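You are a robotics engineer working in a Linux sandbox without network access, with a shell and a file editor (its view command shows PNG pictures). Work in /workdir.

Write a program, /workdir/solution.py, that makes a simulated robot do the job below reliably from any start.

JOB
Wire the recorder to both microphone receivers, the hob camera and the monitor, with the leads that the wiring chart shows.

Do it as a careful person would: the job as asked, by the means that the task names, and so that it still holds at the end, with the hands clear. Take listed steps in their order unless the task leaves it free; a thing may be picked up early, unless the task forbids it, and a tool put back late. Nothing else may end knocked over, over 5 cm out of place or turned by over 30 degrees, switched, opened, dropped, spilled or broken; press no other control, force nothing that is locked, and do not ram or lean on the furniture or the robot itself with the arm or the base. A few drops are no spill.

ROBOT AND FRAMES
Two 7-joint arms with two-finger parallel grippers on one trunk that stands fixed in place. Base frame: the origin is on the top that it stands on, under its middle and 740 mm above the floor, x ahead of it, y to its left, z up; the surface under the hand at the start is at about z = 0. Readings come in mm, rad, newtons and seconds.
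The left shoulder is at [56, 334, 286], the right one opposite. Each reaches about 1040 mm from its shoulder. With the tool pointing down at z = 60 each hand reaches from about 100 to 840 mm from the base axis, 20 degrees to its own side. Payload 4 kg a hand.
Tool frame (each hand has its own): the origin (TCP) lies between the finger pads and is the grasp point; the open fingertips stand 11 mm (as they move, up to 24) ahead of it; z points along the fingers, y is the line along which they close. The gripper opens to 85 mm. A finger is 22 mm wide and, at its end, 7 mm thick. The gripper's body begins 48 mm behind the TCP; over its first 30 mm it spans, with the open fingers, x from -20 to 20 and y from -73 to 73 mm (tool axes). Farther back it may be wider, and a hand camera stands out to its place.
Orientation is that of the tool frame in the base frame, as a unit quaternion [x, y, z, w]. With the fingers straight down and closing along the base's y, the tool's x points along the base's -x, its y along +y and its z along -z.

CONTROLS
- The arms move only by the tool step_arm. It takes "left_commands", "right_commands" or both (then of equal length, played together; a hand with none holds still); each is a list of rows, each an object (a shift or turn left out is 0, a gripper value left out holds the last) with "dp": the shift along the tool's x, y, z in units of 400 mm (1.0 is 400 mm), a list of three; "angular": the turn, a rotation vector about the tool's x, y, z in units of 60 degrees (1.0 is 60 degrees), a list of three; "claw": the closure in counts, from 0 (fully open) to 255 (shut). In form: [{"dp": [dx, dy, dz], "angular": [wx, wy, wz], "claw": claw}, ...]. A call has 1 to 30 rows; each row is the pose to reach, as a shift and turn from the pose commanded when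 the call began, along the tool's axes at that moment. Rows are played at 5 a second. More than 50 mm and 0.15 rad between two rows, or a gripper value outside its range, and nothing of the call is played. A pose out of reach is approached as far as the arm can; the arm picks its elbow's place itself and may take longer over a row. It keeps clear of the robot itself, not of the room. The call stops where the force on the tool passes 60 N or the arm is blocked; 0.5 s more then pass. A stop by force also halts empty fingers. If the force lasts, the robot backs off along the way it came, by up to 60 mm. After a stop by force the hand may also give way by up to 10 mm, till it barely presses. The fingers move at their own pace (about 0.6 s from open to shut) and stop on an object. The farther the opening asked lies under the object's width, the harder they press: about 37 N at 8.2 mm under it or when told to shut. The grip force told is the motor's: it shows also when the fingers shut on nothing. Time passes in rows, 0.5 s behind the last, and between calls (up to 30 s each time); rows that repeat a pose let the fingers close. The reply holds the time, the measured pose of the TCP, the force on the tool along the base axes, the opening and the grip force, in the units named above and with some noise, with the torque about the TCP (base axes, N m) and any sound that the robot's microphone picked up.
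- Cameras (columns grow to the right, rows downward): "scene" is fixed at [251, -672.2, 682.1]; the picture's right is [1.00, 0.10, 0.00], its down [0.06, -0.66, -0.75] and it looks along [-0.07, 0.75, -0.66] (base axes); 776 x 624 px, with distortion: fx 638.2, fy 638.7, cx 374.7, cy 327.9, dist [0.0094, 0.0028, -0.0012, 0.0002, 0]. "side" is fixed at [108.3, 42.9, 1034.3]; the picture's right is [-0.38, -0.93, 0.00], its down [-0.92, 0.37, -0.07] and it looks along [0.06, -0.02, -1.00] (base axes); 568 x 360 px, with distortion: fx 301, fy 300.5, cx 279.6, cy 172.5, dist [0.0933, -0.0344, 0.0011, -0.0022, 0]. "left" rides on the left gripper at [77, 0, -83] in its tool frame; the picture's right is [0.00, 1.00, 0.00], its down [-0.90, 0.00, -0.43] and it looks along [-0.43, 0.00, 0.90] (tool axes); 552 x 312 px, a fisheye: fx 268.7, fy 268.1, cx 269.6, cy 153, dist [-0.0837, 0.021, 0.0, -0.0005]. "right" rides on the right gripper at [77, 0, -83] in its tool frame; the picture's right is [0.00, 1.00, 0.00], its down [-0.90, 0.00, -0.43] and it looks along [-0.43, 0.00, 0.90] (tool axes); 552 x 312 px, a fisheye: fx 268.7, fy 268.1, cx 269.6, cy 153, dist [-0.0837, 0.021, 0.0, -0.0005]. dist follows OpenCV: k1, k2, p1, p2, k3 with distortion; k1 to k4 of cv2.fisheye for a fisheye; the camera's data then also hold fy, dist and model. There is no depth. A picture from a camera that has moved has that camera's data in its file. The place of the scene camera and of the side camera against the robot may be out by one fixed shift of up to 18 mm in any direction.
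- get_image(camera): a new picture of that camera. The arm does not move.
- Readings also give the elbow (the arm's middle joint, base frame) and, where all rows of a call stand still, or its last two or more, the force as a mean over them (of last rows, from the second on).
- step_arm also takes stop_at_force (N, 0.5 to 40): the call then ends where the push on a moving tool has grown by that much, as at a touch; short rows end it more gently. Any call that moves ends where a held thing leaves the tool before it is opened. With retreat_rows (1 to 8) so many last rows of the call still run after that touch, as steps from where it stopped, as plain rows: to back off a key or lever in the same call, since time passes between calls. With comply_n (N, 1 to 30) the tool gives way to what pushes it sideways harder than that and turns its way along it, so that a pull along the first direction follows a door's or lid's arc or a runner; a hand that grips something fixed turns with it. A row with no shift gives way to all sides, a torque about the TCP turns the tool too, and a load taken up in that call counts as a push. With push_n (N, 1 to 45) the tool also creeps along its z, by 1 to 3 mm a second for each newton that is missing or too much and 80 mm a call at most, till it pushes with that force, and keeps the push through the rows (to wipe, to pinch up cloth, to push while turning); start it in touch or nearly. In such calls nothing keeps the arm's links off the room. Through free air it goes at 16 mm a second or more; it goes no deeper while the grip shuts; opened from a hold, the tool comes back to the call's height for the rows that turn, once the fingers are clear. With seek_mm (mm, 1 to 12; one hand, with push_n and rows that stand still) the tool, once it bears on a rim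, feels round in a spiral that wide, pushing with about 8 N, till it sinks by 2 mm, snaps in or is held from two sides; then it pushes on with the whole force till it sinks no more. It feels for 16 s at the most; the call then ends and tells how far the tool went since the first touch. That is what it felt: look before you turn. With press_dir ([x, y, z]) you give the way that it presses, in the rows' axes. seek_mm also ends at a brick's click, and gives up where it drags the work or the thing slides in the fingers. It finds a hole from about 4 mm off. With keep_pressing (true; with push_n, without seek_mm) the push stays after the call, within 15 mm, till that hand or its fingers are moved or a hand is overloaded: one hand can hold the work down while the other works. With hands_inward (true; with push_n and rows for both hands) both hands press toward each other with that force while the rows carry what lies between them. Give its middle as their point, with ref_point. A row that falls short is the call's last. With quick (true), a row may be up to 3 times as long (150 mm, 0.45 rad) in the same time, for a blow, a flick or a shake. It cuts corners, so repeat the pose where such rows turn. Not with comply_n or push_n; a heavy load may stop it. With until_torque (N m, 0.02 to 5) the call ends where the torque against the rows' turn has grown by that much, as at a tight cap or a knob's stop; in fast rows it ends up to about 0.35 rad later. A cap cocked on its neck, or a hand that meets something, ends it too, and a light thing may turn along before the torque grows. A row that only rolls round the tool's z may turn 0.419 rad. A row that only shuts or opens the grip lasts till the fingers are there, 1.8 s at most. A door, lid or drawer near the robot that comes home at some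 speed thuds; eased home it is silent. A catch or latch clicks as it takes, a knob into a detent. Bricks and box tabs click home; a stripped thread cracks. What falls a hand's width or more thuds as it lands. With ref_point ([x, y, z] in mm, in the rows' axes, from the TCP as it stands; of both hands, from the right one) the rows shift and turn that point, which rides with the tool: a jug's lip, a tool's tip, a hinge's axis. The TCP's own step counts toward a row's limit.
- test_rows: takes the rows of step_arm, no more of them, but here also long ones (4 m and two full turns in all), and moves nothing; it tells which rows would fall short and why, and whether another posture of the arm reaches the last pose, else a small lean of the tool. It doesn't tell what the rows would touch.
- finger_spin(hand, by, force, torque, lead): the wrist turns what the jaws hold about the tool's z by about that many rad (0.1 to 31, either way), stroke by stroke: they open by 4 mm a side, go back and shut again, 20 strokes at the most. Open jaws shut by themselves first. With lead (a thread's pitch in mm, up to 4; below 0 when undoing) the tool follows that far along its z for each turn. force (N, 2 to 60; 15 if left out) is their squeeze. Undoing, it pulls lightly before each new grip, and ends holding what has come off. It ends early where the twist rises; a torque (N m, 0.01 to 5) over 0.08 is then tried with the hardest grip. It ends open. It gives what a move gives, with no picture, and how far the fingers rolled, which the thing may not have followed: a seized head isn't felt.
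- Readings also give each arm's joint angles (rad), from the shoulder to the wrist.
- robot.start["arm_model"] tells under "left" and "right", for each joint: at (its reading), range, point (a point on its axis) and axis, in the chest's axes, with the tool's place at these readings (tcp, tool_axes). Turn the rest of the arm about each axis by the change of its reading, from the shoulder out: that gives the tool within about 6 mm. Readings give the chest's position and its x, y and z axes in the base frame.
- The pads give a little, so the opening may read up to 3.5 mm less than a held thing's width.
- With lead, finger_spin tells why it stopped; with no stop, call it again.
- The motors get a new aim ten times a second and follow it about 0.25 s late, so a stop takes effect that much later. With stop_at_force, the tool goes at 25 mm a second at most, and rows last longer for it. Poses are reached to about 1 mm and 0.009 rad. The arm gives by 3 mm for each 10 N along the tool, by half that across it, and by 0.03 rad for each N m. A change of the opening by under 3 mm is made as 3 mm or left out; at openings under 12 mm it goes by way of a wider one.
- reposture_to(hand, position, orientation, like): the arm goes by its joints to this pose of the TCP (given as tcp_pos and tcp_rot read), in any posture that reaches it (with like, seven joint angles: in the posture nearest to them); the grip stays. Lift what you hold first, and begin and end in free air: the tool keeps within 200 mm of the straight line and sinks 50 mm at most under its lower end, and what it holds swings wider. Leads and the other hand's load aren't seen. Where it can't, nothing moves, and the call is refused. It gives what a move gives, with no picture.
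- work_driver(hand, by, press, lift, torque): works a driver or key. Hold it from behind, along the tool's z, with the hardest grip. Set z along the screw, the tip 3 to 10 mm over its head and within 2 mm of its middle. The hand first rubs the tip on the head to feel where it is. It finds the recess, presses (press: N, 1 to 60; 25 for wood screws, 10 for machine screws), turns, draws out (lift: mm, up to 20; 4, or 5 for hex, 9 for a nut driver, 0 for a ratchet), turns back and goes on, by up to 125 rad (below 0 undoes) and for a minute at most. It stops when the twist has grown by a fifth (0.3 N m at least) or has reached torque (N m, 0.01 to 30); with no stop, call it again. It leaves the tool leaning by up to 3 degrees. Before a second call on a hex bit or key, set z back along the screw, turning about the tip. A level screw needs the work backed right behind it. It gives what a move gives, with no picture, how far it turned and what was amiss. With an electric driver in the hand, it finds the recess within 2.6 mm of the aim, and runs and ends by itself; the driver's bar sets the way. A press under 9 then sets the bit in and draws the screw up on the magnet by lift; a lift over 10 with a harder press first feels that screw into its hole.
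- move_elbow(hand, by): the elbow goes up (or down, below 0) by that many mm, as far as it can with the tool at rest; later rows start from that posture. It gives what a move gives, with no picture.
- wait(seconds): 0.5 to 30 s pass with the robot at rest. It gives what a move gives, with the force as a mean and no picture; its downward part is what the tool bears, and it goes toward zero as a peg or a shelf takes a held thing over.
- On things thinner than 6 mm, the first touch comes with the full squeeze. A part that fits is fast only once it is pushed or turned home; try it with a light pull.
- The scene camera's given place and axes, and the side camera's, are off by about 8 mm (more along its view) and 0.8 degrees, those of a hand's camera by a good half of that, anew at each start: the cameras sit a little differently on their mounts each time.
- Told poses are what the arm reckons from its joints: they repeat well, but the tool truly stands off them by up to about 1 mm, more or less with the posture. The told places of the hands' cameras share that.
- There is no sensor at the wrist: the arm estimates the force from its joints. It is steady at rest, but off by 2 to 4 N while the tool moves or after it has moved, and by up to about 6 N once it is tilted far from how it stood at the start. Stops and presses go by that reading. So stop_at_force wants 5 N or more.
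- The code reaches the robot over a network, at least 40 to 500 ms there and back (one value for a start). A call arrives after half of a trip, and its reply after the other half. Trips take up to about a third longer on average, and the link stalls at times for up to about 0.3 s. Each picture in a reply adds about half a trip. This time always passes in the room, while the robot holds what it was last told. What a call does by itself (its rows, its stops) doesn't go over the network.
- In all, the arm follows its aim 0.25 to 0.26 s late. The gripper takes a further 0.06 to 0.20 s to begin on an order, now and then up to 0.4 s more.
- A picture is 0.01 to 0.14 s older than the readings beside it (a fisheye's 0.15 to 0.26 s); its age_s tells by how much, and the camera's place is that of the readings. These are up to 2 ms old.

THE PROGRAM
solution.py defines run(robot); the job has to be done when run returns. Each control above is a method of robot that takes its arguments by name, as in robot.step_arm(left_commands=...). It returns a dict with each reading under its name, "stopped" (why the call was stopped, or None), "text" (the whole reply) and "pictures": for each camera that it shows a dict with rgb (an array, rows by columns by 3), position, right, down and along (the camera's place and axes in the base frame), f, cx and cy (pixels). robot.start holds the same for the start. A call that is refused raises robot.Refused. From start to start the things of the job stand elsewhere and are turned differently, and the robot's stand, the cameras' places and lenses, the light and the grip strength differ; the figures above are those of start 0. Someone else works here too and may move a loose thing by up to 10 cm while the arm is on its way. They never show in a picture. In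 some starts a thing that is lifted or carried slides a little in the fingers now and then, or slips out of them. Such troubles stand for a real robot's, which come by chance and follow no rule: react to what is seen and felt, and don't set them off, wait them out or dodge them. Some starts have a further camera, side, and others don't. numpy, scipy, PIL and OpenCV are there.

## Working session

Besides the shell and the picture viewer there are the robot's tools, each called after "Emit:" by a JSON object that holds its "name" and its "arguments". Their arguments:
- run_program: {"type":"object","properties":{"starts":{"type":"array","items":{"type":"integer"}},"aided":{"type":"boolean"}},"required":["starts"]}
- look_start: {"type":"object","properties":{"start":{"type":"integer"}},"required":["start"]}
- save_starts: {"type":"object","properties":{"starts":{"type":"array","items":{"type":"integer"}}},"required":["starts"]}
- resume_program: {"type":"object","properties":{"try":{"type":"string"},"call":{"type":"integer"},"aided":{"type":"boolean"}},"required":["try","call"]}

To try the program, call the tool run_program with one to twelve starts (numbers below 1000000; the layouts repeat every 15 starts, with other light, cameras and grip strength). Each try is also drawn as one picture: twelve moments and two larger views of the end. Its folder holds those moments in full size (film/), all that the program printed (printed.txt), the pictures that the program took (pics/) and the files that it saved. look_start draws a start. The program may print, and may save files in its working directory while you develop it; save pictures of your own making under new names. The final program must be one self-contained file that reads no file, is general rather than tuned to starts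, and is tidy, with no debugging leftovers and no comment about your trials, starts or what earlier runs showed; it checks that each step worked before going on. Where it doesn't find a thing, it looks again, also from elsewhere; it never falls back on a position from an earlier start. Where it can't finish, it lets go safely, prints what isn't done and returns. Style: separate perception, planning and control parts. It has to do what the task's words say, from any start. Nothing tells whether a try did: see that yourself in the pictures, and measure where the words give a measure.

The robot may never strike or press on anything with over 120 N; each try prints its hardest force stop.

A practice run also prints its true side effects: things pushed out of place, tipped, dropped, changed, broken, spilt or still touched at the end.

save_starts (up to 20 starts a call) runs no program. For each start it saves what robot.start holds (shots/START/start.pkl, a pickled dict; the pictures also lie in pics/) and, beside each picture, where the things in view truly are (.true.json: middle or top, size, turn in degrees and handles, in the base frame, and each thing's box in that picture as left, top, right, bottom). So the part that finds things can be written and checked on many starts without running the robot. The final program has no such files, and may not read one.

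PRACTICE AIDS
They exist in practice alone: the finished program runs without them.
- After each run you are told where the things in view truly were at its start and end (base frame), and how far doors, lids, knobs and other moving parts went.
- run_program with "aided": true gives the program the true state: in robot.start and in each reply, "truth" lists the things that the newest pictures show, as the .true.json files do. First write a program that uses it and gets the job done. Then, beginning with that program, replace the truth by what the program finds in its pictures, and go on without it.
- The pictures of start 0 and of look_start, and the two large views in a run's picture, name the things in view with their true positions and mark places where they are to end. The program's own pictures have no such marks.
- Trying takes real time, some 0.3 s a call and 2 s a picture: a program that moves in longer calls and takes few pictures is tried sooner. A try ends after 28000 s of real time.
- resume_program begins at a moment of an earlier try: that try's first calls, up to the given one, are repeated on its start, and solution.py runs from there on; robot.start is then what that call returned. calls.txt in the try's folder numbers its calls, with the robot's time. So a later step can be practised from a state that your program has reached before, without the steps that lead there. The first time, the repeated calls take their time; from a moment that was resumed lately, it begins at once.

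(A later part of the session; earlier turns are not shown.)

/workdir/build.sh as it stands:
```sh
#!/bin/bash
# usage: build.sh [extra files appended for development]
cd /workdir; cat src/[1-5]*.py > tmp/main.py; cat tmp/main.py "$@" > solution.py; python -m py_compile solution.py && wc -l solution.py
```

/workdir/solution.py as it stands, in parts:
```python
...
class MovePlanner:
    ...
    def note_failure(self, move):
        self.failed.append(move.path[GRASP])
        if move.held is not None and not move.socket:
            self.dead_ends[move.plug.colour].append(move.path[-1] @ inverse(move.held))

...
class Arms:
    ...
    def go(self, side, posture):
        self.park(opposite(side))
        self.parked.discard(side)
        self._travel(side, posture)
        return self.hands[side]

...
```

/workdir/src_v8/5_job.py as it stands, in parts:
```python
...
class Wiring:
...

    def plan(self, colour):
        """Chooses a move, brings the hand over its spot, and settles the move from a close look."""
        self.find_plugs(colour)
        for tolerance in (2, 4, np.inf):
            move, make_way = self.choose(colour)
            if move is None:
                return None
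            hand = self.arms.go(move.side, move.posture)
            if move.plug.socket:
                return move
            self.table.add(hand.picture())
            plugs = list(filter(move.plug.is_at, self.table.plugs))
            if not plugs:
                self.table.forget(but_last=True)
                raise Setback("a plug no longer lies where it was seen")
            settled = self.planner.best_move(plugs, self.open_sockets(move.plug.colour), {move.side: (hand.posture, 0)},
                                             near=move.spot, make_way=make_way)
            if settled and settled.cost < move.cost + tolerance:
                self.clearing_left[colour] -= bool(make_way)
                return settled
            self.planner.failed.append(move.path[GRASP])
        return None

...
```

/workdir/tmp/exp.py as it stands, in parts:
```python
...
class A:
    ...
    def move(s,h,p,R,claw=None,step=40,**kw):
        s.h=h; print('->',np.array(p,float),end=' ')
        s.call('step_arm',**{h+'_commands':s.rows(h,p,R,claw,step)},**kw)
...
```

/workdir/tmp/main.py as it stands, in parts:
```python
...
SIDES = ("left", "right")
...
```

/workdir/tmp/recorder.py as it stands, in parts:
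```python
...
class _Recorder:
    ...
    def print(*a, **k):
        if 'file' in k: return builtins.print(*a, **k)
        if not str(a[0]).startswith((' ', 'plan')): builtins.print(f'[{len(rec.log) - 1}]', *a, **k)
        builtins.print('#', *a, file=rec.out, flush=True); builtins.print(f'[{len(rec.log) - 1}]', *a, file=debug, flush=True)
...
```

View /workdir/tmp/v.png

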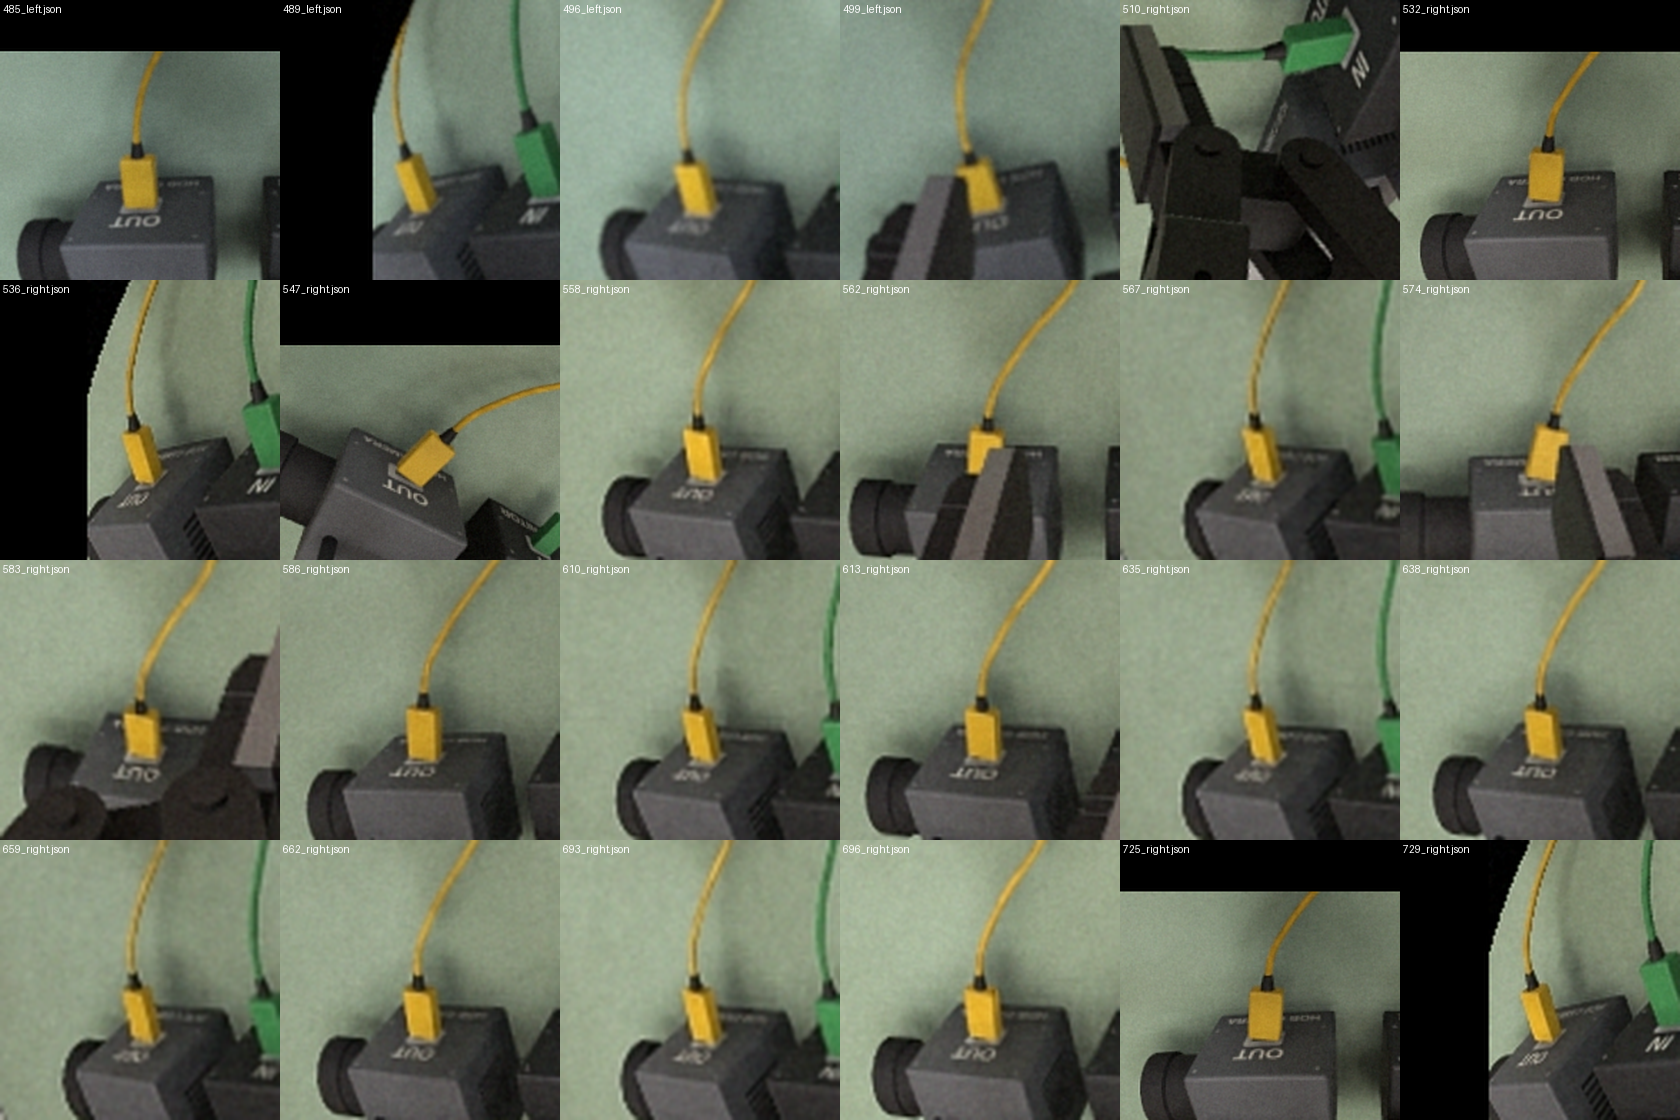

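Emit:
{"name": "run_program", "arguments": {"starts": [308,306,314]}}

```text
start 308: the program ran to its end; ended at 1262 s after 630 calls; force stops 0; side effects: none; picture: runs/037_start308/film.png
truly, at the start (base frame, mm): blue lead middle [154.0, 580.0, 7.0]; blue jack plug middle [237.0, 446.0, 7.0], turned 33.0 degrees; blue jack plug middle [194.0, 435.0, 8.0], turned 12.0 degrees; red lead middle [120.0, 591.0, 4.0]; red jack plug middle [143.0, 438.0, 7.0], turned -178.0 degrees; red jack plug middle [94.0, 433.0, 7.0], turned -178.0 degrees; yellow lead middle [276.0, 44.0, 3.0]; yellow video plug middle [256.0, 193.0, 6.0], turned 27.0 degrees; yellow video plug middle [213.0, 171.0, 6.0], turned 27.0 degrees; green lead middle [112.0, 178.0, 3.0]; green video plug middle [211.0, 287.0, 6.0], turned -33.0 degrees; green video plug middle [171.0, 313.0, 6.0], turned -33.0 degrees; wiring chart middle [604.0, 220.0, 178.0], turned -96.0 degrees
truly, at the end (base frame, mm): blue lead middle [204.0, 492.0, 30.0]; blue jack plug middle [313.0, 645.0, 42.0], turned 90.0 degrees; blue jack plug middle [313.0, 339.0, 42.0], turned 90.0 degrees; red lead middle [161.0, 459.0, 22.0]; red jack plug middle [313.0, 525.0, 42.0], turned -90.0 degrees; red jack plug middle [313.0, 387.0, 42.0], turned -90.0 degrees; yellow lead middle [179.0, 143.0, 23.0]; yellow video plug middle [302.0, -10.0, 42.0], turned -90.0 degrees; yellow video plug middle [302.0, 291.0, 43.0], turned -90.0 degrees; green lead middle [162.0, 183.0, 20.0]; green video plug middle [302.0, 115.0, 42.0], turned -90.0 degrees; green video plug middle [302.0, 243.0, 42.0], turned -90.0 degrees
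[630] All four leads are plugged in at both ends.

start 306: the program ran to its end; ended at 1306 s after 578 calls; force stops 0; side effects: none; picture: runs/037_start306/film.png
truly, at the start (base frame, mm): blue lead middle [287.0, 547.0, 3.0]; blue jack plug middle [284.0, 387.0, 8.0], turned 162.0 degrees; blue jack plug middle [238.0, 402.0, 8.0], turned 162.0 degrees; red lead middle [102.0, 593.0, 3.0]; red jack plug middle [115.0, 436.0, 8.0], turned 176.0 degrees; red jack plug middle [67.0, 440.0, 8.0], turned 176.0 degrees; yellow lead middle [312.0, 137.0, 34.0]; yellow video plug middle [289.0, 271.0, 6.0], turned 21.0 degrees; yellow video plug middle [244.0, 254.0, 6.0], turned 21.0 degrees; green lead middle [172.0, 43.0, 3.0]; green video plug middle [168.0, 191.0, 6.0], turned 11.0 degrees; green video plug middle [121.0, 181.0, 6.0], turned 11.0 degrees; wiring chart middle [594.0, 253.0, 178.0], turned -101.0 degrees
truly, at the end (base frame, mm): blue lead middle [200.0, 494.0, 29.0]; blue jack plug middle [313.0, 339.0, 42.0], turned -90.0 degrees; blue jack plug middle [313.0, 645.0, 42.0], turned -90.0 degrees; red lead middle [161.0, 458.0, 22.0]; red jack plug middle [313.0, 525.0, 42.0], turned -90.0 degrees; red jack plug middle [313.0, 387.0, 42.0], turned -90.0 degrees; yellow lead middle [274.0, 121.0, 34.0]; yellow video plug middle [302.0, -10.0, 43.0], turned -89.0 degrees; yellow video plug middle [302.0, 291.0, 42.0], turned -90.0 degrees; green lead middle [160.0, 179.0, 22.0]; green video plug middle [302.0, 116.0, 43.0], turned -93.0 degrees; green video plug middle [302.0, 243.0, 42.0], turned -90.0 degrees
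[138] The blue lead: something lies in the place that was to be free.
[578] All four leads are plugged in at both ends.

start 314: the program ran to its end; ended at 935 s after 508 calls; force stops 0; side effects: none; picture: runs/037_start314/film.png
truly, at the start (base frame, mm): blue lead middle [286.0, 117.0, 4.0]; blue jack plug middle [290.0, -43.0, 8.0], turned 160.0 degrees; blue jack plug middle [245.0, -26.0, 8.0], turned 160.0 degrees; red lead middle [255.0, 255.0, 3.0]; red jack plug middle [275.0, 99.0, 8.0], turned 179.0 degrees; red jack plug middle [227.0, 100.0, 8.0], turned 179.0 degrees; yellow lead middle [243.0, -272.0, 3.0]; yellow video plug middle [291.0, -132.0, 6.0], turned -9.0 degrees; yellow video plug middle [244.0, -125.0, 6.0], turned -9.0 degrees; green lead middle [73.0, -162.0, 3.0]; green video plug middle [150.0, -36.0, 6.0], turned -22.0 degrees; green video plug middle [105.0, -18.0, 6.0], turned -22.0 degrees; wiring chart middle [618.0, 26.0, 178.0], turned -88.0 degrees
truly, at the end (base frame, mm): blue lead middle [230.0, 186.0, 35.0]; blue jack plug middle [313.0, 345.0, 42.0], turned -90.0 degrees; blue jack plug middle [313.0, 39.0, 42.0], turned -90.0 degrees; red lead middle [176.0, 186.0, 20.0]; red jack plug middle [313.0, 225.0, 42.0], turned -90.0 degrees; red jack plug middle [313.0, 87.0, 42.0], turned -90.0 degrees; yellow lead middle [180.0, -160.0, 20.0]; yellow video plug middle [302.0, -310.0, 42.0], turned -91.0 degrees; yellow video plug middle [302.0, -9.0, 42.0], turned -89.0 degrees; green lead middle [161.0, -114.0, 20.0]; green video plug middle [302.0, -185.0, 42.0], turned -90.0 degrees; green video plug middle [302.0, -57.0, 43.0], turned -90.0 degrees; press handle middle [380.0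, 710.0, 12.0], turned -90.0 degrees; press spindle middle [380.0, 870.0, 56.0], turned -90.0 degrees
[508] All four leads are plugged in at both ends.
```

```bash
cd /workdir && cat > tmp/probe3.py <<'E'


def run(robot):
    s = robot.start
    for side in SIDES:
        print(side, s[side + "_tcp_pos"], s[side + "_tcp_rot"], s[side + "_joint angles"], s[side + "_elbow"])
    robot.get_image(camera="scene")
E
./build.sh tmp/probe3.py; sed -n 117,140p runs/037_start308/trace.txt | cut -c1-200
```

```text
2331 solution.py
117 repost l 219.2 cpu2.4  [253.9, 438.9, 337.3] [-1.8, -1.0, -0.3] 45.3  
118 repost l 221.4   [246.0, 551.8, 368.3] [-0.2, -1.6, -0.7] 45.3  
119 repost l 223.6   [179.9, 660.3, 399.9] [-0.5, -0.7, -0.1] 45.3  
120 repost r 226.6   [491.4, -513.3, 546.5] [-0.3, 0.2, -0.1] 45.3  
121 repost r 229.4   [572.4, 79.7, 561.0] [1.0, 1.2, -0.2] 45.3  
122 repost r 232.4   [198.3, 435.7, 116.2] [0.9, 0.3, 1.0] 45.3  
123 wait r 233.5   [198.5, 436.4, 116.7] [1.7, 0.6, 0.3] 45.3  
124 get_im r        
125 step_a r 237.5 cpu1.8  [197.7, 436.1, 115.6] [1.1, 1.4, -1.3] 27.1  
126 test_r r       {'every row is in reach': ''} every row is in reach
127 step_a r 239.4   [188.7, 459.7, 43.1] [0.4, 0.6, 0.2] 27.1  
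128 step_a r 241.4  {'stop_at_force': 6} [189.6, 459.1, 26.2] [-0.4, -1.1, -0.2] 27.1 {'stopped in row 6 (right hand)': 'the force on the tool changed by as much as was asked; the commanded pose now l
129 step_a r 242.5   [189.3, 459.3, 27.9] [0.4, -0.4, -1.9] 27.1  
130 step_a r 243.7   [189.5, 459.2, 27.0] [-0.1, -1.2, -1.3] 14.7  
131 step_a r 250.8  {'stop_at_force': 11} [240.7, 340.3, 56.5] [0.1, 1.5, -2.0] 14.7  
132 step_a r 253.2  {'stop_at_force': 7} [241.5, 339.3, 29.7] [-1.5, 0.0, -1.6] 14.7 {'stopped in row 8 (right hand)': 'the force on the tool changed by as much as was asked; the commanded pose now li
133 step_a r 254.4   [241.8, 339.4, 29.8] [-1.2, -0.3, -1.4] 26.9  
134 step_a r 255.4   [241.6, 339.8, 57.5] [0.2, 0.9, 0.1] 26.5  
135 step_a r 259.4  {'stop_at_force': 11} [241.9, 339.4, 125.0] [-1.2, 1.5, -2.3] 26.5  
136 step_a r 261.0   [242.3, 339.7, 124.8] [-0.9, 0.9, 0.6] 85.1  
137 step_a r 262.4   [242.3, 339.7, 124.8] [-0.7, 0.8, 0.5] 45.3  
138 step_a r 265.8  {'stop_at_force': 11} [241.8, 339.2, 180.9] [0.9, 0.5, -1.6] 45.3  
139 repost r 268.5   [472.2, 89.1, 442.0] [0.8, -0.4, -1.9] 45.3  
140 repost r 270.9   [436.8, -203.1, 609.1] [1.0, 0.1, -2.0] 45.3  
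```

Emit:
{"name": "resume_program", "arguments": {"try": "036_start308", "call": 123}}

```text
start 308: the program ran to its end; ended at 234 s after 1 calls; force stops 0; side effects: none; picture: runs/038_start308/film.png
truly, at the start (base frame, mm): blue lead middle [154.0, 580.0, 7.0]; blue jack plug middle [237.0, 446.0, 7.0], turned 33.0 degrees; blue jack plug middle [194.0, 435.0, 8.0], turned 12.0 degrees; red lead middle [120.0, 591.0, 4.0]; red jack plug middle [143.0, 438.0, 7.0], turned -178.0 degrees; red jack plug middle [94.0, 433.0, 7.0], turned -178.0 degrees; yellow lead middle [276.0, 44.0, 3.0]; yellow video plug middle [256.0, 193.0, 6.0], turned 27.0 degrees; yellow video plug middle [213.0, 171.0, 6.0], turned 27.0 degrees; green lead middle [112.0, 178.0, 3.0]; green video plug middle [211.0, 287.0, 6.0], turned -33.0 degrees; green video plug middle [171.0, 313.0, 6.0], turned -33.0 degrees; wiring chart middle [604.0, 220.0, 178.0], turned -96.0 degrees
truly, at the end (base frame, mm): blue lead middle [157.0, 615.0, 15.0]; blue jack plug middle [313.0, 645.0, 42.0], turned 90.0 degrees; blue jack plug middle [194.0, 442.0, 8.0], turned 17.0 degrees; red lead middle [114.0, 592.0, 4.0]; red jack plug middle [143.0, 438.0, 8.0], turned -178.0 degrees; red jack plug middle [94.0, 435.0, 8.0], turned -180.0 degrees; yellow lead middle [276.0, 44.0, 3.0]; yellow video plug middle [256.0, 193.0, 6.0], turned 27.0 degrees; yellow video plug middle [213.0, 171.0, 6.0], turned 27.0 degrees; green lead middle [112.0, 178.0, 3.0]; green video plug middle [211.0, 287.0, 6.0], turned -33.0 degrees; green video plug middle [171.0, 313.0, 6.0], turned -33.0 degrees; wiring chart middle [604.0, 220.0, 178.0], turned -96.0 degrees
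left [179.7, 660.3, 399.6] [-0.499, 0.866, 0.0, 0.0] [-0.079, 0.466, 1.805, 1.497, 2.683, -1.74, 0.78] [253.0, 357.9, 658.9]
right [386.3, 326.8, 203.5] [0.63, 0.762, 0.149, -0.008] [1.187, 0.911, 0.155, 0.801, -0.077, 1.14, 0.672] [189.8, -23.0, 543.0]
```

```bash
cd /workdir && python3 - <<'E'
p='src/5_job.py'; s=open(p).read()
s=s.replace('''    def plan(self, colour):
''','''    def _hover(self, move):
        try:
            return self.arms.go(move.side, move.posture)
        except Setback:
            self.planner.note_failure(move)
            raise

    def plan(self, colour):
''')
s=s.replace('''            hand = self.arms.go(move.side, move.posture)
            if move.plug.socket:''','''            hand = self._hover(move)
            if move.plug.socket:''')
open(p,'w').write(s)
E
diff -r src_v8 src; ./build.sh && md5sum solution.py && cp solution.py tmp/final_v9.py && rm -rf src_v9 && cp -r src src_v9 && awk 'length>120' solution.py | wc -l
```

```text
diff -r src_v8/5_job.py src/5_job.py
137a138,144
>     def _hover(self, move):
>         try:
>             return self.arms.go(move.side, move.posture)
>         except Setback:
>             self.planner.note_failure(move)
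>             raise
> 
145c152
<             hand = self.arms.go(move.side, move.posture)
---
>             hand = self._hover(move)
2331 solution.py
f24272c0c9bf8bffb8420ce06d6c7b75  solution.py
0
```

Emit:
{"name": "run_program", "arguments": {"starts": [450,451,452,453,454,455,456,457,458,459,460,461]}}

```text
start 450: the program ran to its end; ended at 873 s after 378 calls; force stops 0; side effects: none; picture: runs/039_start450/film.png
truly, at the start (base frame, mm): blue lead middle [192.0, 317.0, 4.0]; blue jack plug middle [234.0, 172.0, 8.0], turned -178.0 degrees; blue jack plug middle [192.0, 154.0, 8.0], turned -175.0 degrees; red lead middle [153.0, 249.0, 3.0]; red jack plug middle [109.0, 97.0, 8.0], turned 155.0 degrees; red jack plug middle [66.0, 118.0, 8.0], turned 156.0 degrees; yellow lead middle [224.0, -139.0, 5.0]; yellow video plug middle [254.0, 4.0, 6.0], turned 0.0 degrees; yellow video plug middle [206.0, 9.0, 6.0], turned -7.0 degrees; green lead middle [191.0, -208.0, 3.0]; green video plug middle [120.0, -81.0, 6.0], turned 38.0 degrees; green video plug middle [87.0, -103.0, 6.0], turned 35.0 degrees; wiring chart middle [614.0, -50.0, 178.0], turned -94.0 degrees
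truly, at the end (base frame, mm): blue lead middle [184.0, 203.0, 20.0]; blue jack plug middle [313.0, 345.0, 42.0], turned -90.0 degrees; blue jack plug middle [313.0, 39.0, 42.0], turned -91.0 degrees; red lead middle [161.0, 159.0, 20.0]; red jack plug middle [313.0, 225.0, 42.0], turned -90.0 degrees; red jack plug middle [313.0, 87.0, 42.0], turned -90.0 degrees; yellow lead middle [185.0, -173.0, 21.0]; yellow video plug middle [302.0, -310.0, 42.0], turned -91.0 degrees; yellow video plug middle [302.0, -9.0, 42.0], turned -90.0 degrees; green lead middle [161.0, -127.0, 21.0]; green video plug middle [303.0, -185.0, 42.0], turned -90.0 degrees; green video plug middle [302.0, -57.0, 41.0], turned -90.0 degrees
All four leads are plugged in at both ends.

start 451: the program ran to its end; ended at 1000 s after 477 calls; force stops 0; side effects: none; picture: runs/039_start451/film.png
truly, at the start (base frame, mm): blue lead middle [258.0, 286.0, 3.0]; blue jack plug middle [299.0, 133.0, 8.0], turned -174.0 degrees; blue jack plug middle [251.0, 128.0, 8.0], turned -174.0 degrees; red lead middle [166.0, 310.0, 3.0]; red jack plug middle [142.0, 155.0, 8.0], turned 163.0 degrees; red jack plug middle [96.0, 169.0, 8.0], turned 163.0 degrees; yellow lead middle [242.0, -130.0, 3.0]; yellow video plug middle [223.0, 16.0, 6.0], turned 17.0 degrees; yellow video plug middle [177.0, 2.0, 6.0], turned 17.0 degrees; green lead middle [204.0, -311.0, 3.0]; green video plug middle [152.0, -173.0, 6.0], turned 30.0 degrees; green video plug middle [111.0, -197.0, 6.0], turned 30.0 degrees; wiring chart middle [632.0, -51.0, 178.0], turned -89.0 degrees
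truly, at the end (base frame, mm): blue lead middle [182.0, 195.0, 23.0]; blue jack plug middle [313.0, 345.0, 42.0], turned -90.0 degrees; blue jack plug middle [313.0, 39.0, 42.0], turned -90.0 degrees; red lead middle [163.0, 168.0, 17.0]; red jack plug middle [313.0, 225.0, 42.0], turned -90.0 degrees; red jack plug middle [313.0, 87.0, 42.0], turned -90.0 degrees; yellow lead middle [180.0, -160.0, 23.0]; yellow video plug middle [302.0, -310.0, 42.0], turned -90.0 degrees; yellow video plug middle [302.0, -10.0, 42.0], turned -89.0 degrees; green lead middle [163.0, -136.0, 18.0]; green video plug middle [302.0, -185.0, 42.0], turned -90.0 degrees; green video plug middle [302.0, -57.0, 43.0], turned -90.0 degrees; press handle middle [380.0, 710.0, 12.0], turned -90.0 degrees; press spindle middle [380.0, 870.0, 56.0], turned -90.0 degrees
All four leads are plugged in at both ends.

start 452: the program ran to its end; ended at 850 s after 372 calls; force stops 0; side effects: none; picture: runs/039_start452/film.png
truly, at the start (base frame, mm): blue lead middle [246.0, 285.0, 3.0]; blue jack plug middle [282.0, 131.0, 8.0], turned -176.0 degrees; blue jack plug middle [234.0, 128.0, 8.0], turned -176.0 degrees; red lead middle [103.0, 135.0, 3.0]; red jack plug middle [142.0, -17.0, 8.0], turned -174.0 degrees; red jack plug middle [95.0, -22.0, 8.0], turned -174.0 degrees; yellow lead middle [265.0, -191.0, 3.0]; yellow video plug middle [242.0, -44.0, 6.0], turned 25.0 degrees; yellow video plug middle [199.0, -64.0, 6.0], turned 25.0 degrees; green lead middle [175.0, -243.0, 3.0]; green video plug middle [124.0, -105.0, 6.0], turned 30.0 degrees; green video plug middle [82.0, -129.0, 6.0], turned 30.0 degrees; wiring chart middle [607.0, 3.0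, 178.0], turned -85.0 degrees
truly, at the end (base frame, mm): blue lead middle [182.0, 193.0, 20.0]; blue jack plug middle [313.0, 345.0, 42.0], turned -90.0 degrees; blue jack plug middle [313.0, 39.0, 42.0], turned -90.0 degrees; red lead middle [162.0, 158.0, 20.0]; red jack plug middle [313.0, 225.0, 42.0], turned -90.0 degrees; red jack plug middle [313.0, 87.0, 42.0], turned -90.0 degrees; yellow lead middle [248.0, -188.0, 25.0]; yellow video plug middle [302.0, -310.0, 43.0], turned -90.0 degrees; yellow video plug middle [302.0, -9.0, 42.0], turned -90.0 degrees; green lead middle [161.0, -124.0, 21.0]; green video plug middle [302.0, -185.0, 42.0], turned -90.0 degrees; green video plug middle [302.0, -57.0, 42.0], turned -90.0 degrees; press handle middle [380.0, 710.0, 12.0], turned -90.0 degrees; press spindle middle [380.0, 870.0, 56.0], turned -90.0 degrees
All four leads are plugged in at both ends.

start 453: the program ran to its end; ended at 817 s after 420 calls; force stops 0; side effects: none; picture: runs/039_start453/film.png
truly, at the start (base frame, mm): blue lead middle [284.0, 242.0, 3.0]; blue jack plug middle [302.0, 85.0, 8.0], turned 178.0 degrees; blue jack plug middle [254.0, 87.0, 8.0], turned 178.0 degrees; red lead middle [192.0, 275.0, 3.0]; red jack plug middle [146.0, 125.0, 8.0], turned 154.0 degrees; red jack plug middle [103.0, 146.0, 8.0], turned 154.0 degrees; yellow lead middle [273.0, -279.0, 3.0]; yellow video plug middle [255.0, -131.0, 6.0], turned 21.0 degrees; yellow video plug middle [210.0, -148.0, 6.0], turned 21.0 degrees; green lead middle [66.0, -135.0, 3.0]; green video plug middle [155.0, -17.0, 6.0], turned -28.0 degrees; green video plug middle [113.0, 5.0, 6.0], turned -28.0 degrees; wiring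 chart middle [615.0, 15.0, 178.0], turned -108.0 degrees
truly, at the end (base frame, mm): blue lead middle [183.0, 200.0, 22.0]; blue jack plug middle [313.0, 345.0, 42.0], turned -90.0 degrees; blue jack plug middle [313.0, 39.0, 42.0], turned -90.0 degrees; red lead middle [163.0, 150.0, 19.0]; red jack plug middle [313.0, 225.0, 42.0], turned -90.0 degrees; red jack plug middle [313.0, 87.0, 42.0], turned -90.0 degrees; yellow lead middle [180.0, -158.0, 21.0]; yellow video plug middle [302.0, -310.0, 42.0], turned -91.0 degrees; yellow video plug middle [302.0, -9.0, 43.0], turned -90.0 degrees; green lead middle [161.0, -123.0, 21.0]; green video plug middle [302.0, -185.0, 42.0], turned -90.0 degrees; green video plug middle [302.0, -57.0, 43.0], turned -90.0 degrees; press handle middle [380.0, 710.0, 12.0], turned -90.0 degrees; press spindle middle [380.0, 870.0, 56.0], turned -90.0 degrees
All four leads are plugged in at both ends.

start 454: the program ran to its end; ended at 800 s after 404 calls; force stops 0; side effects: none; picture: runs/039_start454/film.png
truly, at the start (base frame, mm): blue lead middle [280.0, 272.0, 3.0]; blue jack plug middle [250.0, 114.0, 8.0], turned 145.0 degrees; blue jack plug middle [211.0, 142.0, 8.0], turned 145.0 degrees; red lead middle [76.0, 141.0, 3.0]; red jack plug middle [131.0, -7.0, 8.0], turned -168.0 degrees; red jack plug middle [85.0, -16.0, 8.0], turned -168.0 degrees; yellow lead middle [296.0, -121.0, 34.0]; yellow video plug middle [264.0, 17.0, 6.0], turned 35.0 degrees; yellow video plug middle [224.0, -10.0, 6.0], turned 35.0 degrees; green lead middle [192.0, -297.0, 3.0]; green video plug middle [172.0, -151.0, 6.0], turned 17.0 degrees; green video plug middle [126.0, -166.0, 6.0],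 turned 17.0 degrees; wiring chart middle [619.0, 113.0, 178.0], turned -91.0 degrees
truly, at the end (base frame, mm): blue lead middle [182.0, 187.0, 18.0]; blue jack plug middle [313.0, 345.0, 42.0], turned -89.0 degrees; blue jack plug middle [313.0, 39.0, 42.0], turned -90.0 degrees; red lead middle [162.0, 158.0, 19.0]; red jack plug middle [313.0, 225.0, 42.0], turned -90.0 degrees; red jack plug middle [313.0, 87.0, 42.0], turned -90.0 degrees; yellow lead middle [215.0, -169.0, 41.0]; yellow video plug middle [302.0, -309.0, 41.0], turned -92.0 degrees; yellow video plug middle [302.0, -9.0, 42.0], turned 90.0 degrees; green lead middle [161.0, -126.0, 21.0]; green video plug middle [302.0, -185.0, 41.0], turned -90.0 degrees; green video plug middle [303.0, -57.0, 42.0], turned -90.0 degrees; press handle middle [380.0, 710.0, 12.0], turned -90.0 degrees
All four leads are plugged in at both ends.

start 455: the program ran to its end; ended at 963 s after 470 calls; force stops 0; side effects: none; picture: runs/039_start455/film.png
truly, at the start (base frame, mm): blue lead middle [295.0, 595.0, 3.0]; blue jack plug middle [293.0, 435.0, 8.0], turned 154.0 degrees; blue jack plug middle [250.0, 456.0, 8.0], turned 154.0 degrees; red lead middle [62.0, 622.0, 3.0]; red jack plug middle [134.0, 482.0, 8.0], turned -161.0 degrees; red jack plug middle [89.0, 467.0, 8.0], turned -161.0 degrees; yellow lead middle [221.0, 170.0, 3.0]; yellow video plug middle [230.0, 317.0, 6.0], turned 6.0 degrees; yellow video plug middle [182.0, 312.0, 6.0], turned 6.0 degrees; green lead middle [117.0, 90.0, 3.0]; green video plug middle [120.0, 237.0, 6.0], turned 9.0 degrees; green video plug middle [72.0, 230.0, 6.0], turned 9.0 degrees; wiring chart middle [605.0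, 251.0, 178.0], turned -72.0 degrees
truly, at the end (base frame, mm): blue lead middle [184.0, 482.0, 21.0]; blue jack plug middle [313.0, 645.0, 42.0], turned -90.0 degrees; blue jack plug middle [313.0, 339.0, 42.0], turned -90.0 degrees; red lead middle [163.0, 466.0, 19.0]; red jack plug middle [313.0, 525.0, 42.0], turned -90.0 degrees; red jack plug middle [313.0, 387.0, 42.0], turned -90.0 degrees; yellow lead middle [182.0, 132.0, 22.0]; yellow video plug middle [302.0, -10.0, 42.0], turned -90.0 degrees; yellow video plug middle [302.0, 291.0, 42.0], turned -89.0 degrees; green lead middle [161.0, 173.0, 22.0]; green video plug middle [302.0, 115.0, 42.0], turned -90.0 degrees; green video plug middle [302.0, 243.0, 42.0], turned -90.0 degrees
All four leads are plugged in at both ends.

start 456: the program ran to its end; ended at 1452 s after 674 calls; force stops 0; side effects: none; picture: runs/039_start456/film.png
truly, at the start (base frame, mm): blue lead middle [287.0, 547.0, 3.0]; blue jack plug middle [283.0, 387.0, 8.0], turned 162.0 degrees; blue jack plug middle [237.0, 402.0, 8.0], turned 162.0 degrees; red lead middle [102.0, 593.0, 3.0]; red jack plug middle [115.0, 436.0, 8.0], turned 176.0 degrees; red jack plug middle [67.0, 440.0, 8.0], turned 176.0 degrees; yellow lead middle [312.0, 138.0, 34.0]; yellow video plug middle [289.0, 271.0, 6.0], turned 21.0 degrees; yellow video plug middle [244.0, 254.0, 6.0], turned 21.0 degrees; green lead middle [172.0, 43.0, 3.0]; green video plug middle [168.0, 191.0, 6.0], turned 11.0 degrees; green video plug middle [121.0, 181.0, 6.0], turned 11.0 degrees; wiring chart middle [594.0, 253.0, 178.0], turned -101.0 degrees
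truly, at the end (base frame, mm): blue lead middle [206.0, 495.0, 24.0]; blue jack plug middle [313.0, 339.0, 42.0], turned -90.0 degrees; blue jack plug middle [313.0, 645.0, 42.0], turned -90.0 degrees; red lead middle [162.0, 463.0, 20.0]; red jack plug middle [313.0, 525.0, 42.0], turned -90.0 degrees; red jack plug middle [313.0, 387.0, 42.0], turned -90.0 degrees; yellow lead middle [275.0, 121.0, 33.0]; yellow video plug middle [302.0, -10.0, 42.0], turned -90.0 degrees; yellow video plug middle [302.0, 291.0, 42.0], turned -90.0 degrees; green lead middle [160.0, 179.0, 22.0]; green video plug middle [302.0, 116.0, 43.0], turned -93.0 degrees; green video plug middle [302.0, 243.0, 43.0], turned -90.0 degrees
The blue lead: something lies in the place that was to be free.
The blue lead: the plug did not go home.
The yellow lead: the plug is back to front.
All four leads are plugged in at both ends.

start 457: the program ran to its end; ended at 847 s after 396 calls; force stops 0; side effects: none; picture: runs/039_start457/film.png
truly, at the start (base frame, mm): blue lead middle [267.0, 290.0, 3.0]; blue jack plug middle [257.0, 131.0, 8.0], turned 163.0 degrees; blue jack plug middle [210.0, 145.0, 8.0], turned 163.0 degrees; red lead middle [95.0, 147.0, 3.0]; red jack plug middle [177.0, 13.0, 8.0], turned -157.0 degrees; red jack plug middle [133.0, -6.0, 8.0], turned -157.0 degrees; yellow lead middle [284.0, -134.0, 3.0]; yellow video plug middle [301.0, 15.0, 6.0], turned 15.0 degrees; yellow video plug middle [255.0, 3.0, 6.0], turned 15.0 degrees; green lead middle [165.0, -275.0, 3.0]; green video plug middle [175.0, -128.0, 6.0], turned 6.0 degrees; green video plug middle [127.0, -133.0, 6.0], turned 6.0 degrees; wiring chart middle [605.0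, 46.0, 178.0], turned -83.0 degrees
truly, at the end (base frame, mm): blue lead middle [182.0, 191.0, 19.0]; blue jack plug middle [313.0, 345.0, 42.0], turned -90.0 degrees; blue jack plug middle [313.0, 39.0, 42.0], turned -90.0 degrees; red lead middle [162.0, 158.0, 20.0]; red jack plug middle [313.0, 225.0, 42.0], turned -90.0 degrees; red jack plug middle [313.0, 87.0, 42.0], turned -90.0 degrees; yellow lead middle [178.0, -153.0, 22.0]; yellow video plug middle [302.0, -310.0, 43.0], turned -91.0 degrees; yellow video plug middle [302.0, -9.0, 42.0], turned -88.0 degrees; green lead middle [162.0, -131.0, 19.0]; green video plug middle [302.0, -185.0, 42.0], turned -90.0 degrees; green video plug middle [302.0, -57.0, 43.0], turned -90.0 degrees; press handle middle [380.0, 710.0, 12.0], turned -90.0 degrees; press spindle middle [380.0, 870.0, 56.0], turned -90.0 degrees
All four leads are plugged in at both ends.

start 458: the program ran to its end; ended at 1155 s after 513 calls; force stops 0; side effects: none; picture: runs/039_start458/film.png
truly, at the start (base frame, mm): blue lead middle [154.0, 580.0, 7.0]; blue jack plug middle [237.0, 446.0, 7.0], turned 33.0 degrees; blue jack plug middle [194.0, 435.0, 8.0], turned 12.0 degrees; red lead middle [120.0, 591.0, 4.0]; red jack plug middle [143.0, 438.0, 7.0], turned -178.0 degrees; red jack plug middle [94.0, 433.0, 7.0], turned -178.0 degrees; yellow lead middle [276.0, 44.0, 3.0]; yellow video plug middle [256.0, 193.0, 6.0], turned 27.0 degrees; yellow video plug middle [213.0, 171.0, 6.0], turned 27.0 degrees; green lead middle [112.0, 178.0, 3.0]; green video plug middle [211.0, 287.0, 6.0], turned -33.0 degrees; green video plug middle [171.0, 313.0, 6.0], turned -33.0 degrees; wiring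 chart middle [604.0, 220.0, 178.0], turned -96.0 degrees
truly, at the end (base frame, mm): blue lead middle [197.0, 493.0, 31.0]; blue jack plug middle [313.0, 645.0, 42.0], turned 90.0 degrees; blue jack plug middle [313.0, 339.0, 42.0], turned 89.0 degrees; red lead middle [162.0, 460.0, 21.0]; red jack plug middle [313.0, 525.0, 42.0], turned -90.0 degrees; red jack plug middle [313.0, 387.0, 42.0], turned -90.0 degrees; yellow lead middle [181.0, 148.0, 21.0]; yellow video plug middle [302.0, -9.0, 42.0], turned -91.0 degrees; yellow video plug middle [302.0, 291.0, 42.0], turned -90.0 degrees; green lead middle [162.0, 169.0, 19.0]; green video plug middle [302.0, 115.0, 42.0], turned -90.0 degrees; green video plug middle [302.0, 243.0, 43.0], turned -90.0 degrees
All four leads are plugged in at both ends.

start 459: the program ran to its end; ended at 1058 s after 475 calls; force stops 0; side effects: none; picture: runs/039_start459/film.png
truly, at the start (base frame, mm): blue lead middle [292.0, 335.0, 3.0]; blue jack plug middle [271.0, 176.0, 8.0], turned 149.0 degrees; blue jack plug middle [229.0, 201.0, 8.0], turned 149.0 degrees; red lead middle [23.0, 187.0, 3.0]; red jack plug middle [138.0, 79.0, 8.0], turned -142.0 degrees; red jack plug middle [100.0, 49.0, 8.0], turned -142.0 degrees; yellow lead middle [274.0, -301.0, 3.0]; yellow video plug middle [307.0, -157.0, 6.0], turned -4.0 degrees; yellow video plug middle [259.0, -154.0, 6.0], turned -4.0 degrees; green lead middle [224.0, -174.0, 3.0]; green video plug middle [225.0, -23.0, 6.0], turned 25.0 degrees; green video plug middle [181.0, -44.0, 6.0], turned 25.0 degrees; wiring chart middle [622.0, 41.0, 178.0], turned -87.0 degrees
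truly, at the end (base frame, mm): blue lead middle [183.0, 187.0, 18.0]; blue jack plug middle [313.0, 345.0, 42.0], turned -90.0 degrees; blue jack plug middle [313.0, 39.0, 42.0], turned -90.0 degrees; red lead middle [162.0, 158.0, 20.0]; red jack plug middle [313.0, 225.0, 42.0], turned -90.0 degrees; red jack plug middle [313.0, 87.0, 42.0], turned -90.0 degrees; yellow lead middle [180.0, -164.0, 20.0]; yellow video plug middle [302.0, -310.0, 42.0], turned -91.0 degrees; yellow video plug middle [302.0, -10.0, 41.0], turned -89.0 degrees; green lead middle [166.0, -97.0, 20.0]; green video plug middle [302.0, -185.0, 43.0], turned -90.0 degrees; green video plug middle [302.0, -57.0, 42.0], turned -90.0 degrees; press handle middle [380.0, 710.0, 12.0], turned -90.0 degrees
All four leads are plugged in at both ends.

start 460: the program ran to its end; ended at 843 s after 420 calls; force stops 0; side effects: none; picture: runs/039_start460/film.png
truly, at the start (base frame, mm): blue lead middle [327.0, 207.0, 36.0]; blue jack plug middle [275.0, 73.0, 8.0], turned 152.0 degrees; blue jack plug middle [231.0, 96.0, 7.0], turned 152.0 degrees; red lead middle [212.0, 319.0, 3.0]; red jack plug middle [158.0, 172.0, 8.0], turned 151.0 degrees; red jack plug middle [116.0, 195.0, 8.0], turned 151.0 degrees; yellow lead middle [214.0, -206.0, 3.0]; yellow video plug middle [281.0, -84.0, 6.0], turned -12.0 degrees; yellow video plug middle [241.0, -54.0, 6.0], turned -14.0 degrees; green lead middle [161.0, -238.0, 5.0]; green video plug middle [129.0, -93.0, 6.0], turned 20.0 degrees; green video plug middle [90.0, -111.0, 6.0], turned 16.0 degrees; wiring chart middle [604.0, 39.0, 178.0], turned -85.0 degrees
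truly, at the end (base frame, mm): blue lead middle [274.0, 213.0, 29.0]; blue jack plug middle [313.0, 345.0, 42.0], turned -90.0 degrees; blue jack plug middle [313.0, 39.0, 42.0], turned -90.0 degrees; red lead middle [162.0, 159.0, 19.0]; red jack plug middle [313.0, 225.0, 42.0], turned -90.0 degrees; red jack plug middle [313.0, 87.0, 42.0], turned -90.0 degrees; yellow lead middle [180.0, -164.0, 21.0]; yellow video plug middle [303.0, -310.0, 42.0], turned -90.0 degrees; yellow video plug middle [302.0, -9.0, 42.0], turned -89.0 degrees; green lead middle [162.0, -130.0, 18.0]; green video plug middle [302.0, -185.0, 42.0], turned -91.0 degrees; green video plug middle [302.0, -57.0, 42.0], turned -90.0 degrees; press handle middle [380.0, 710.0, 12.0], turned -90.0 degrees; press spindle middle [380.0, 870.0, 56.0], turned -90.0 degrees
All four leads are plugged in at both ends.

start 461: the program ran to its end; ended at 1192 s after 542 calls; force stops 0; side effects: none; picture: runs/039_start461/film.png
truly, at the start (base frame, mm): blue lead middle [210.0, 534.0, 3.0]; blue jack plug middle [297.0, 404.0, 8.0], turned -158.0 degrees; blue jack plug middle [254.0, 381.0, 8.0], turned -154.0 degrees; red lead middle [176.0, 641.0, 4.0]; red jack plug middle [155.0, 483.0, 8.0], turned 166.0 degrees; red jack plug middle [108.0, 500.0, 8.0], turned 166.0 degrees; yellow lead middle [187.0, 156.0, 3.0]; yellow video plug middle [197.0, 292.0, 6.0], turned -12.0 degrees; yellow video plug middle [150.0, 302.0, 6.0], turned -12.0 degrees; green lead middle [95.0, -4.0, 3.0]; green video plug middle [154.0, 131.0, 6.0], turned -14.0 degrees; green video plug middle [108.0, 142.0, 6.0], turned -14.0 degrees; wiring chart middle [602.0, 414.0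, 178.0], turned -93.0 degrees
truly, at the end (base frame, mm): blue lead middle [183.0, 490.0, 20.0]; blue jack plug middle [313.0, 645.0, 42.0], turned -90.0 degrees; blue jack plug middle [313.0, 339.0, 42.0], turned -90.0 degrees; red lead middle [163.0, 470.0, 19.0]; red jack plug middle [313.0, 525.0, 42.0], turned -90.0 degrees; red jack plug middle [313.0, 387.0, 42.0], turned -91.0 degrees; yellow lead middle [182.0, 132.0, 24.0]; yellow video plug middle [302.0, -9.0, 42.0], turned -91.0 degrees; yellow video plug middle [302.0, 291.0, 42.0], turned -89.0 degrees; green lead middle [162.0, 165.0, 18.0]; green video plug middle [302.0, 115.0, 42.0], turned -89.0 degrees; green video plug middle [302.0, 243.0, 43.0], turned -90.0 degrees
All four leads are plugged in at both ends.
```

```bash
cd /workdir && md5sum solution.py tmp/final_v9.py && wc -l solution.py && ls
```

```text
f24272c0c9bf8bffb8420ce06d6c7b75  solution.py
f24272c0c9bf8bffb8420ce06d6c7b75  tmp/final_v9.py
2331 solution.py
__pycache__
build.sh
pics
runs
shots
solution.py
src
src_v1
src_v2
src_v2b
src_v3
src_v4
src_v5
src_v6
src_v7
src_v8
src_v9
start0
tmp
```

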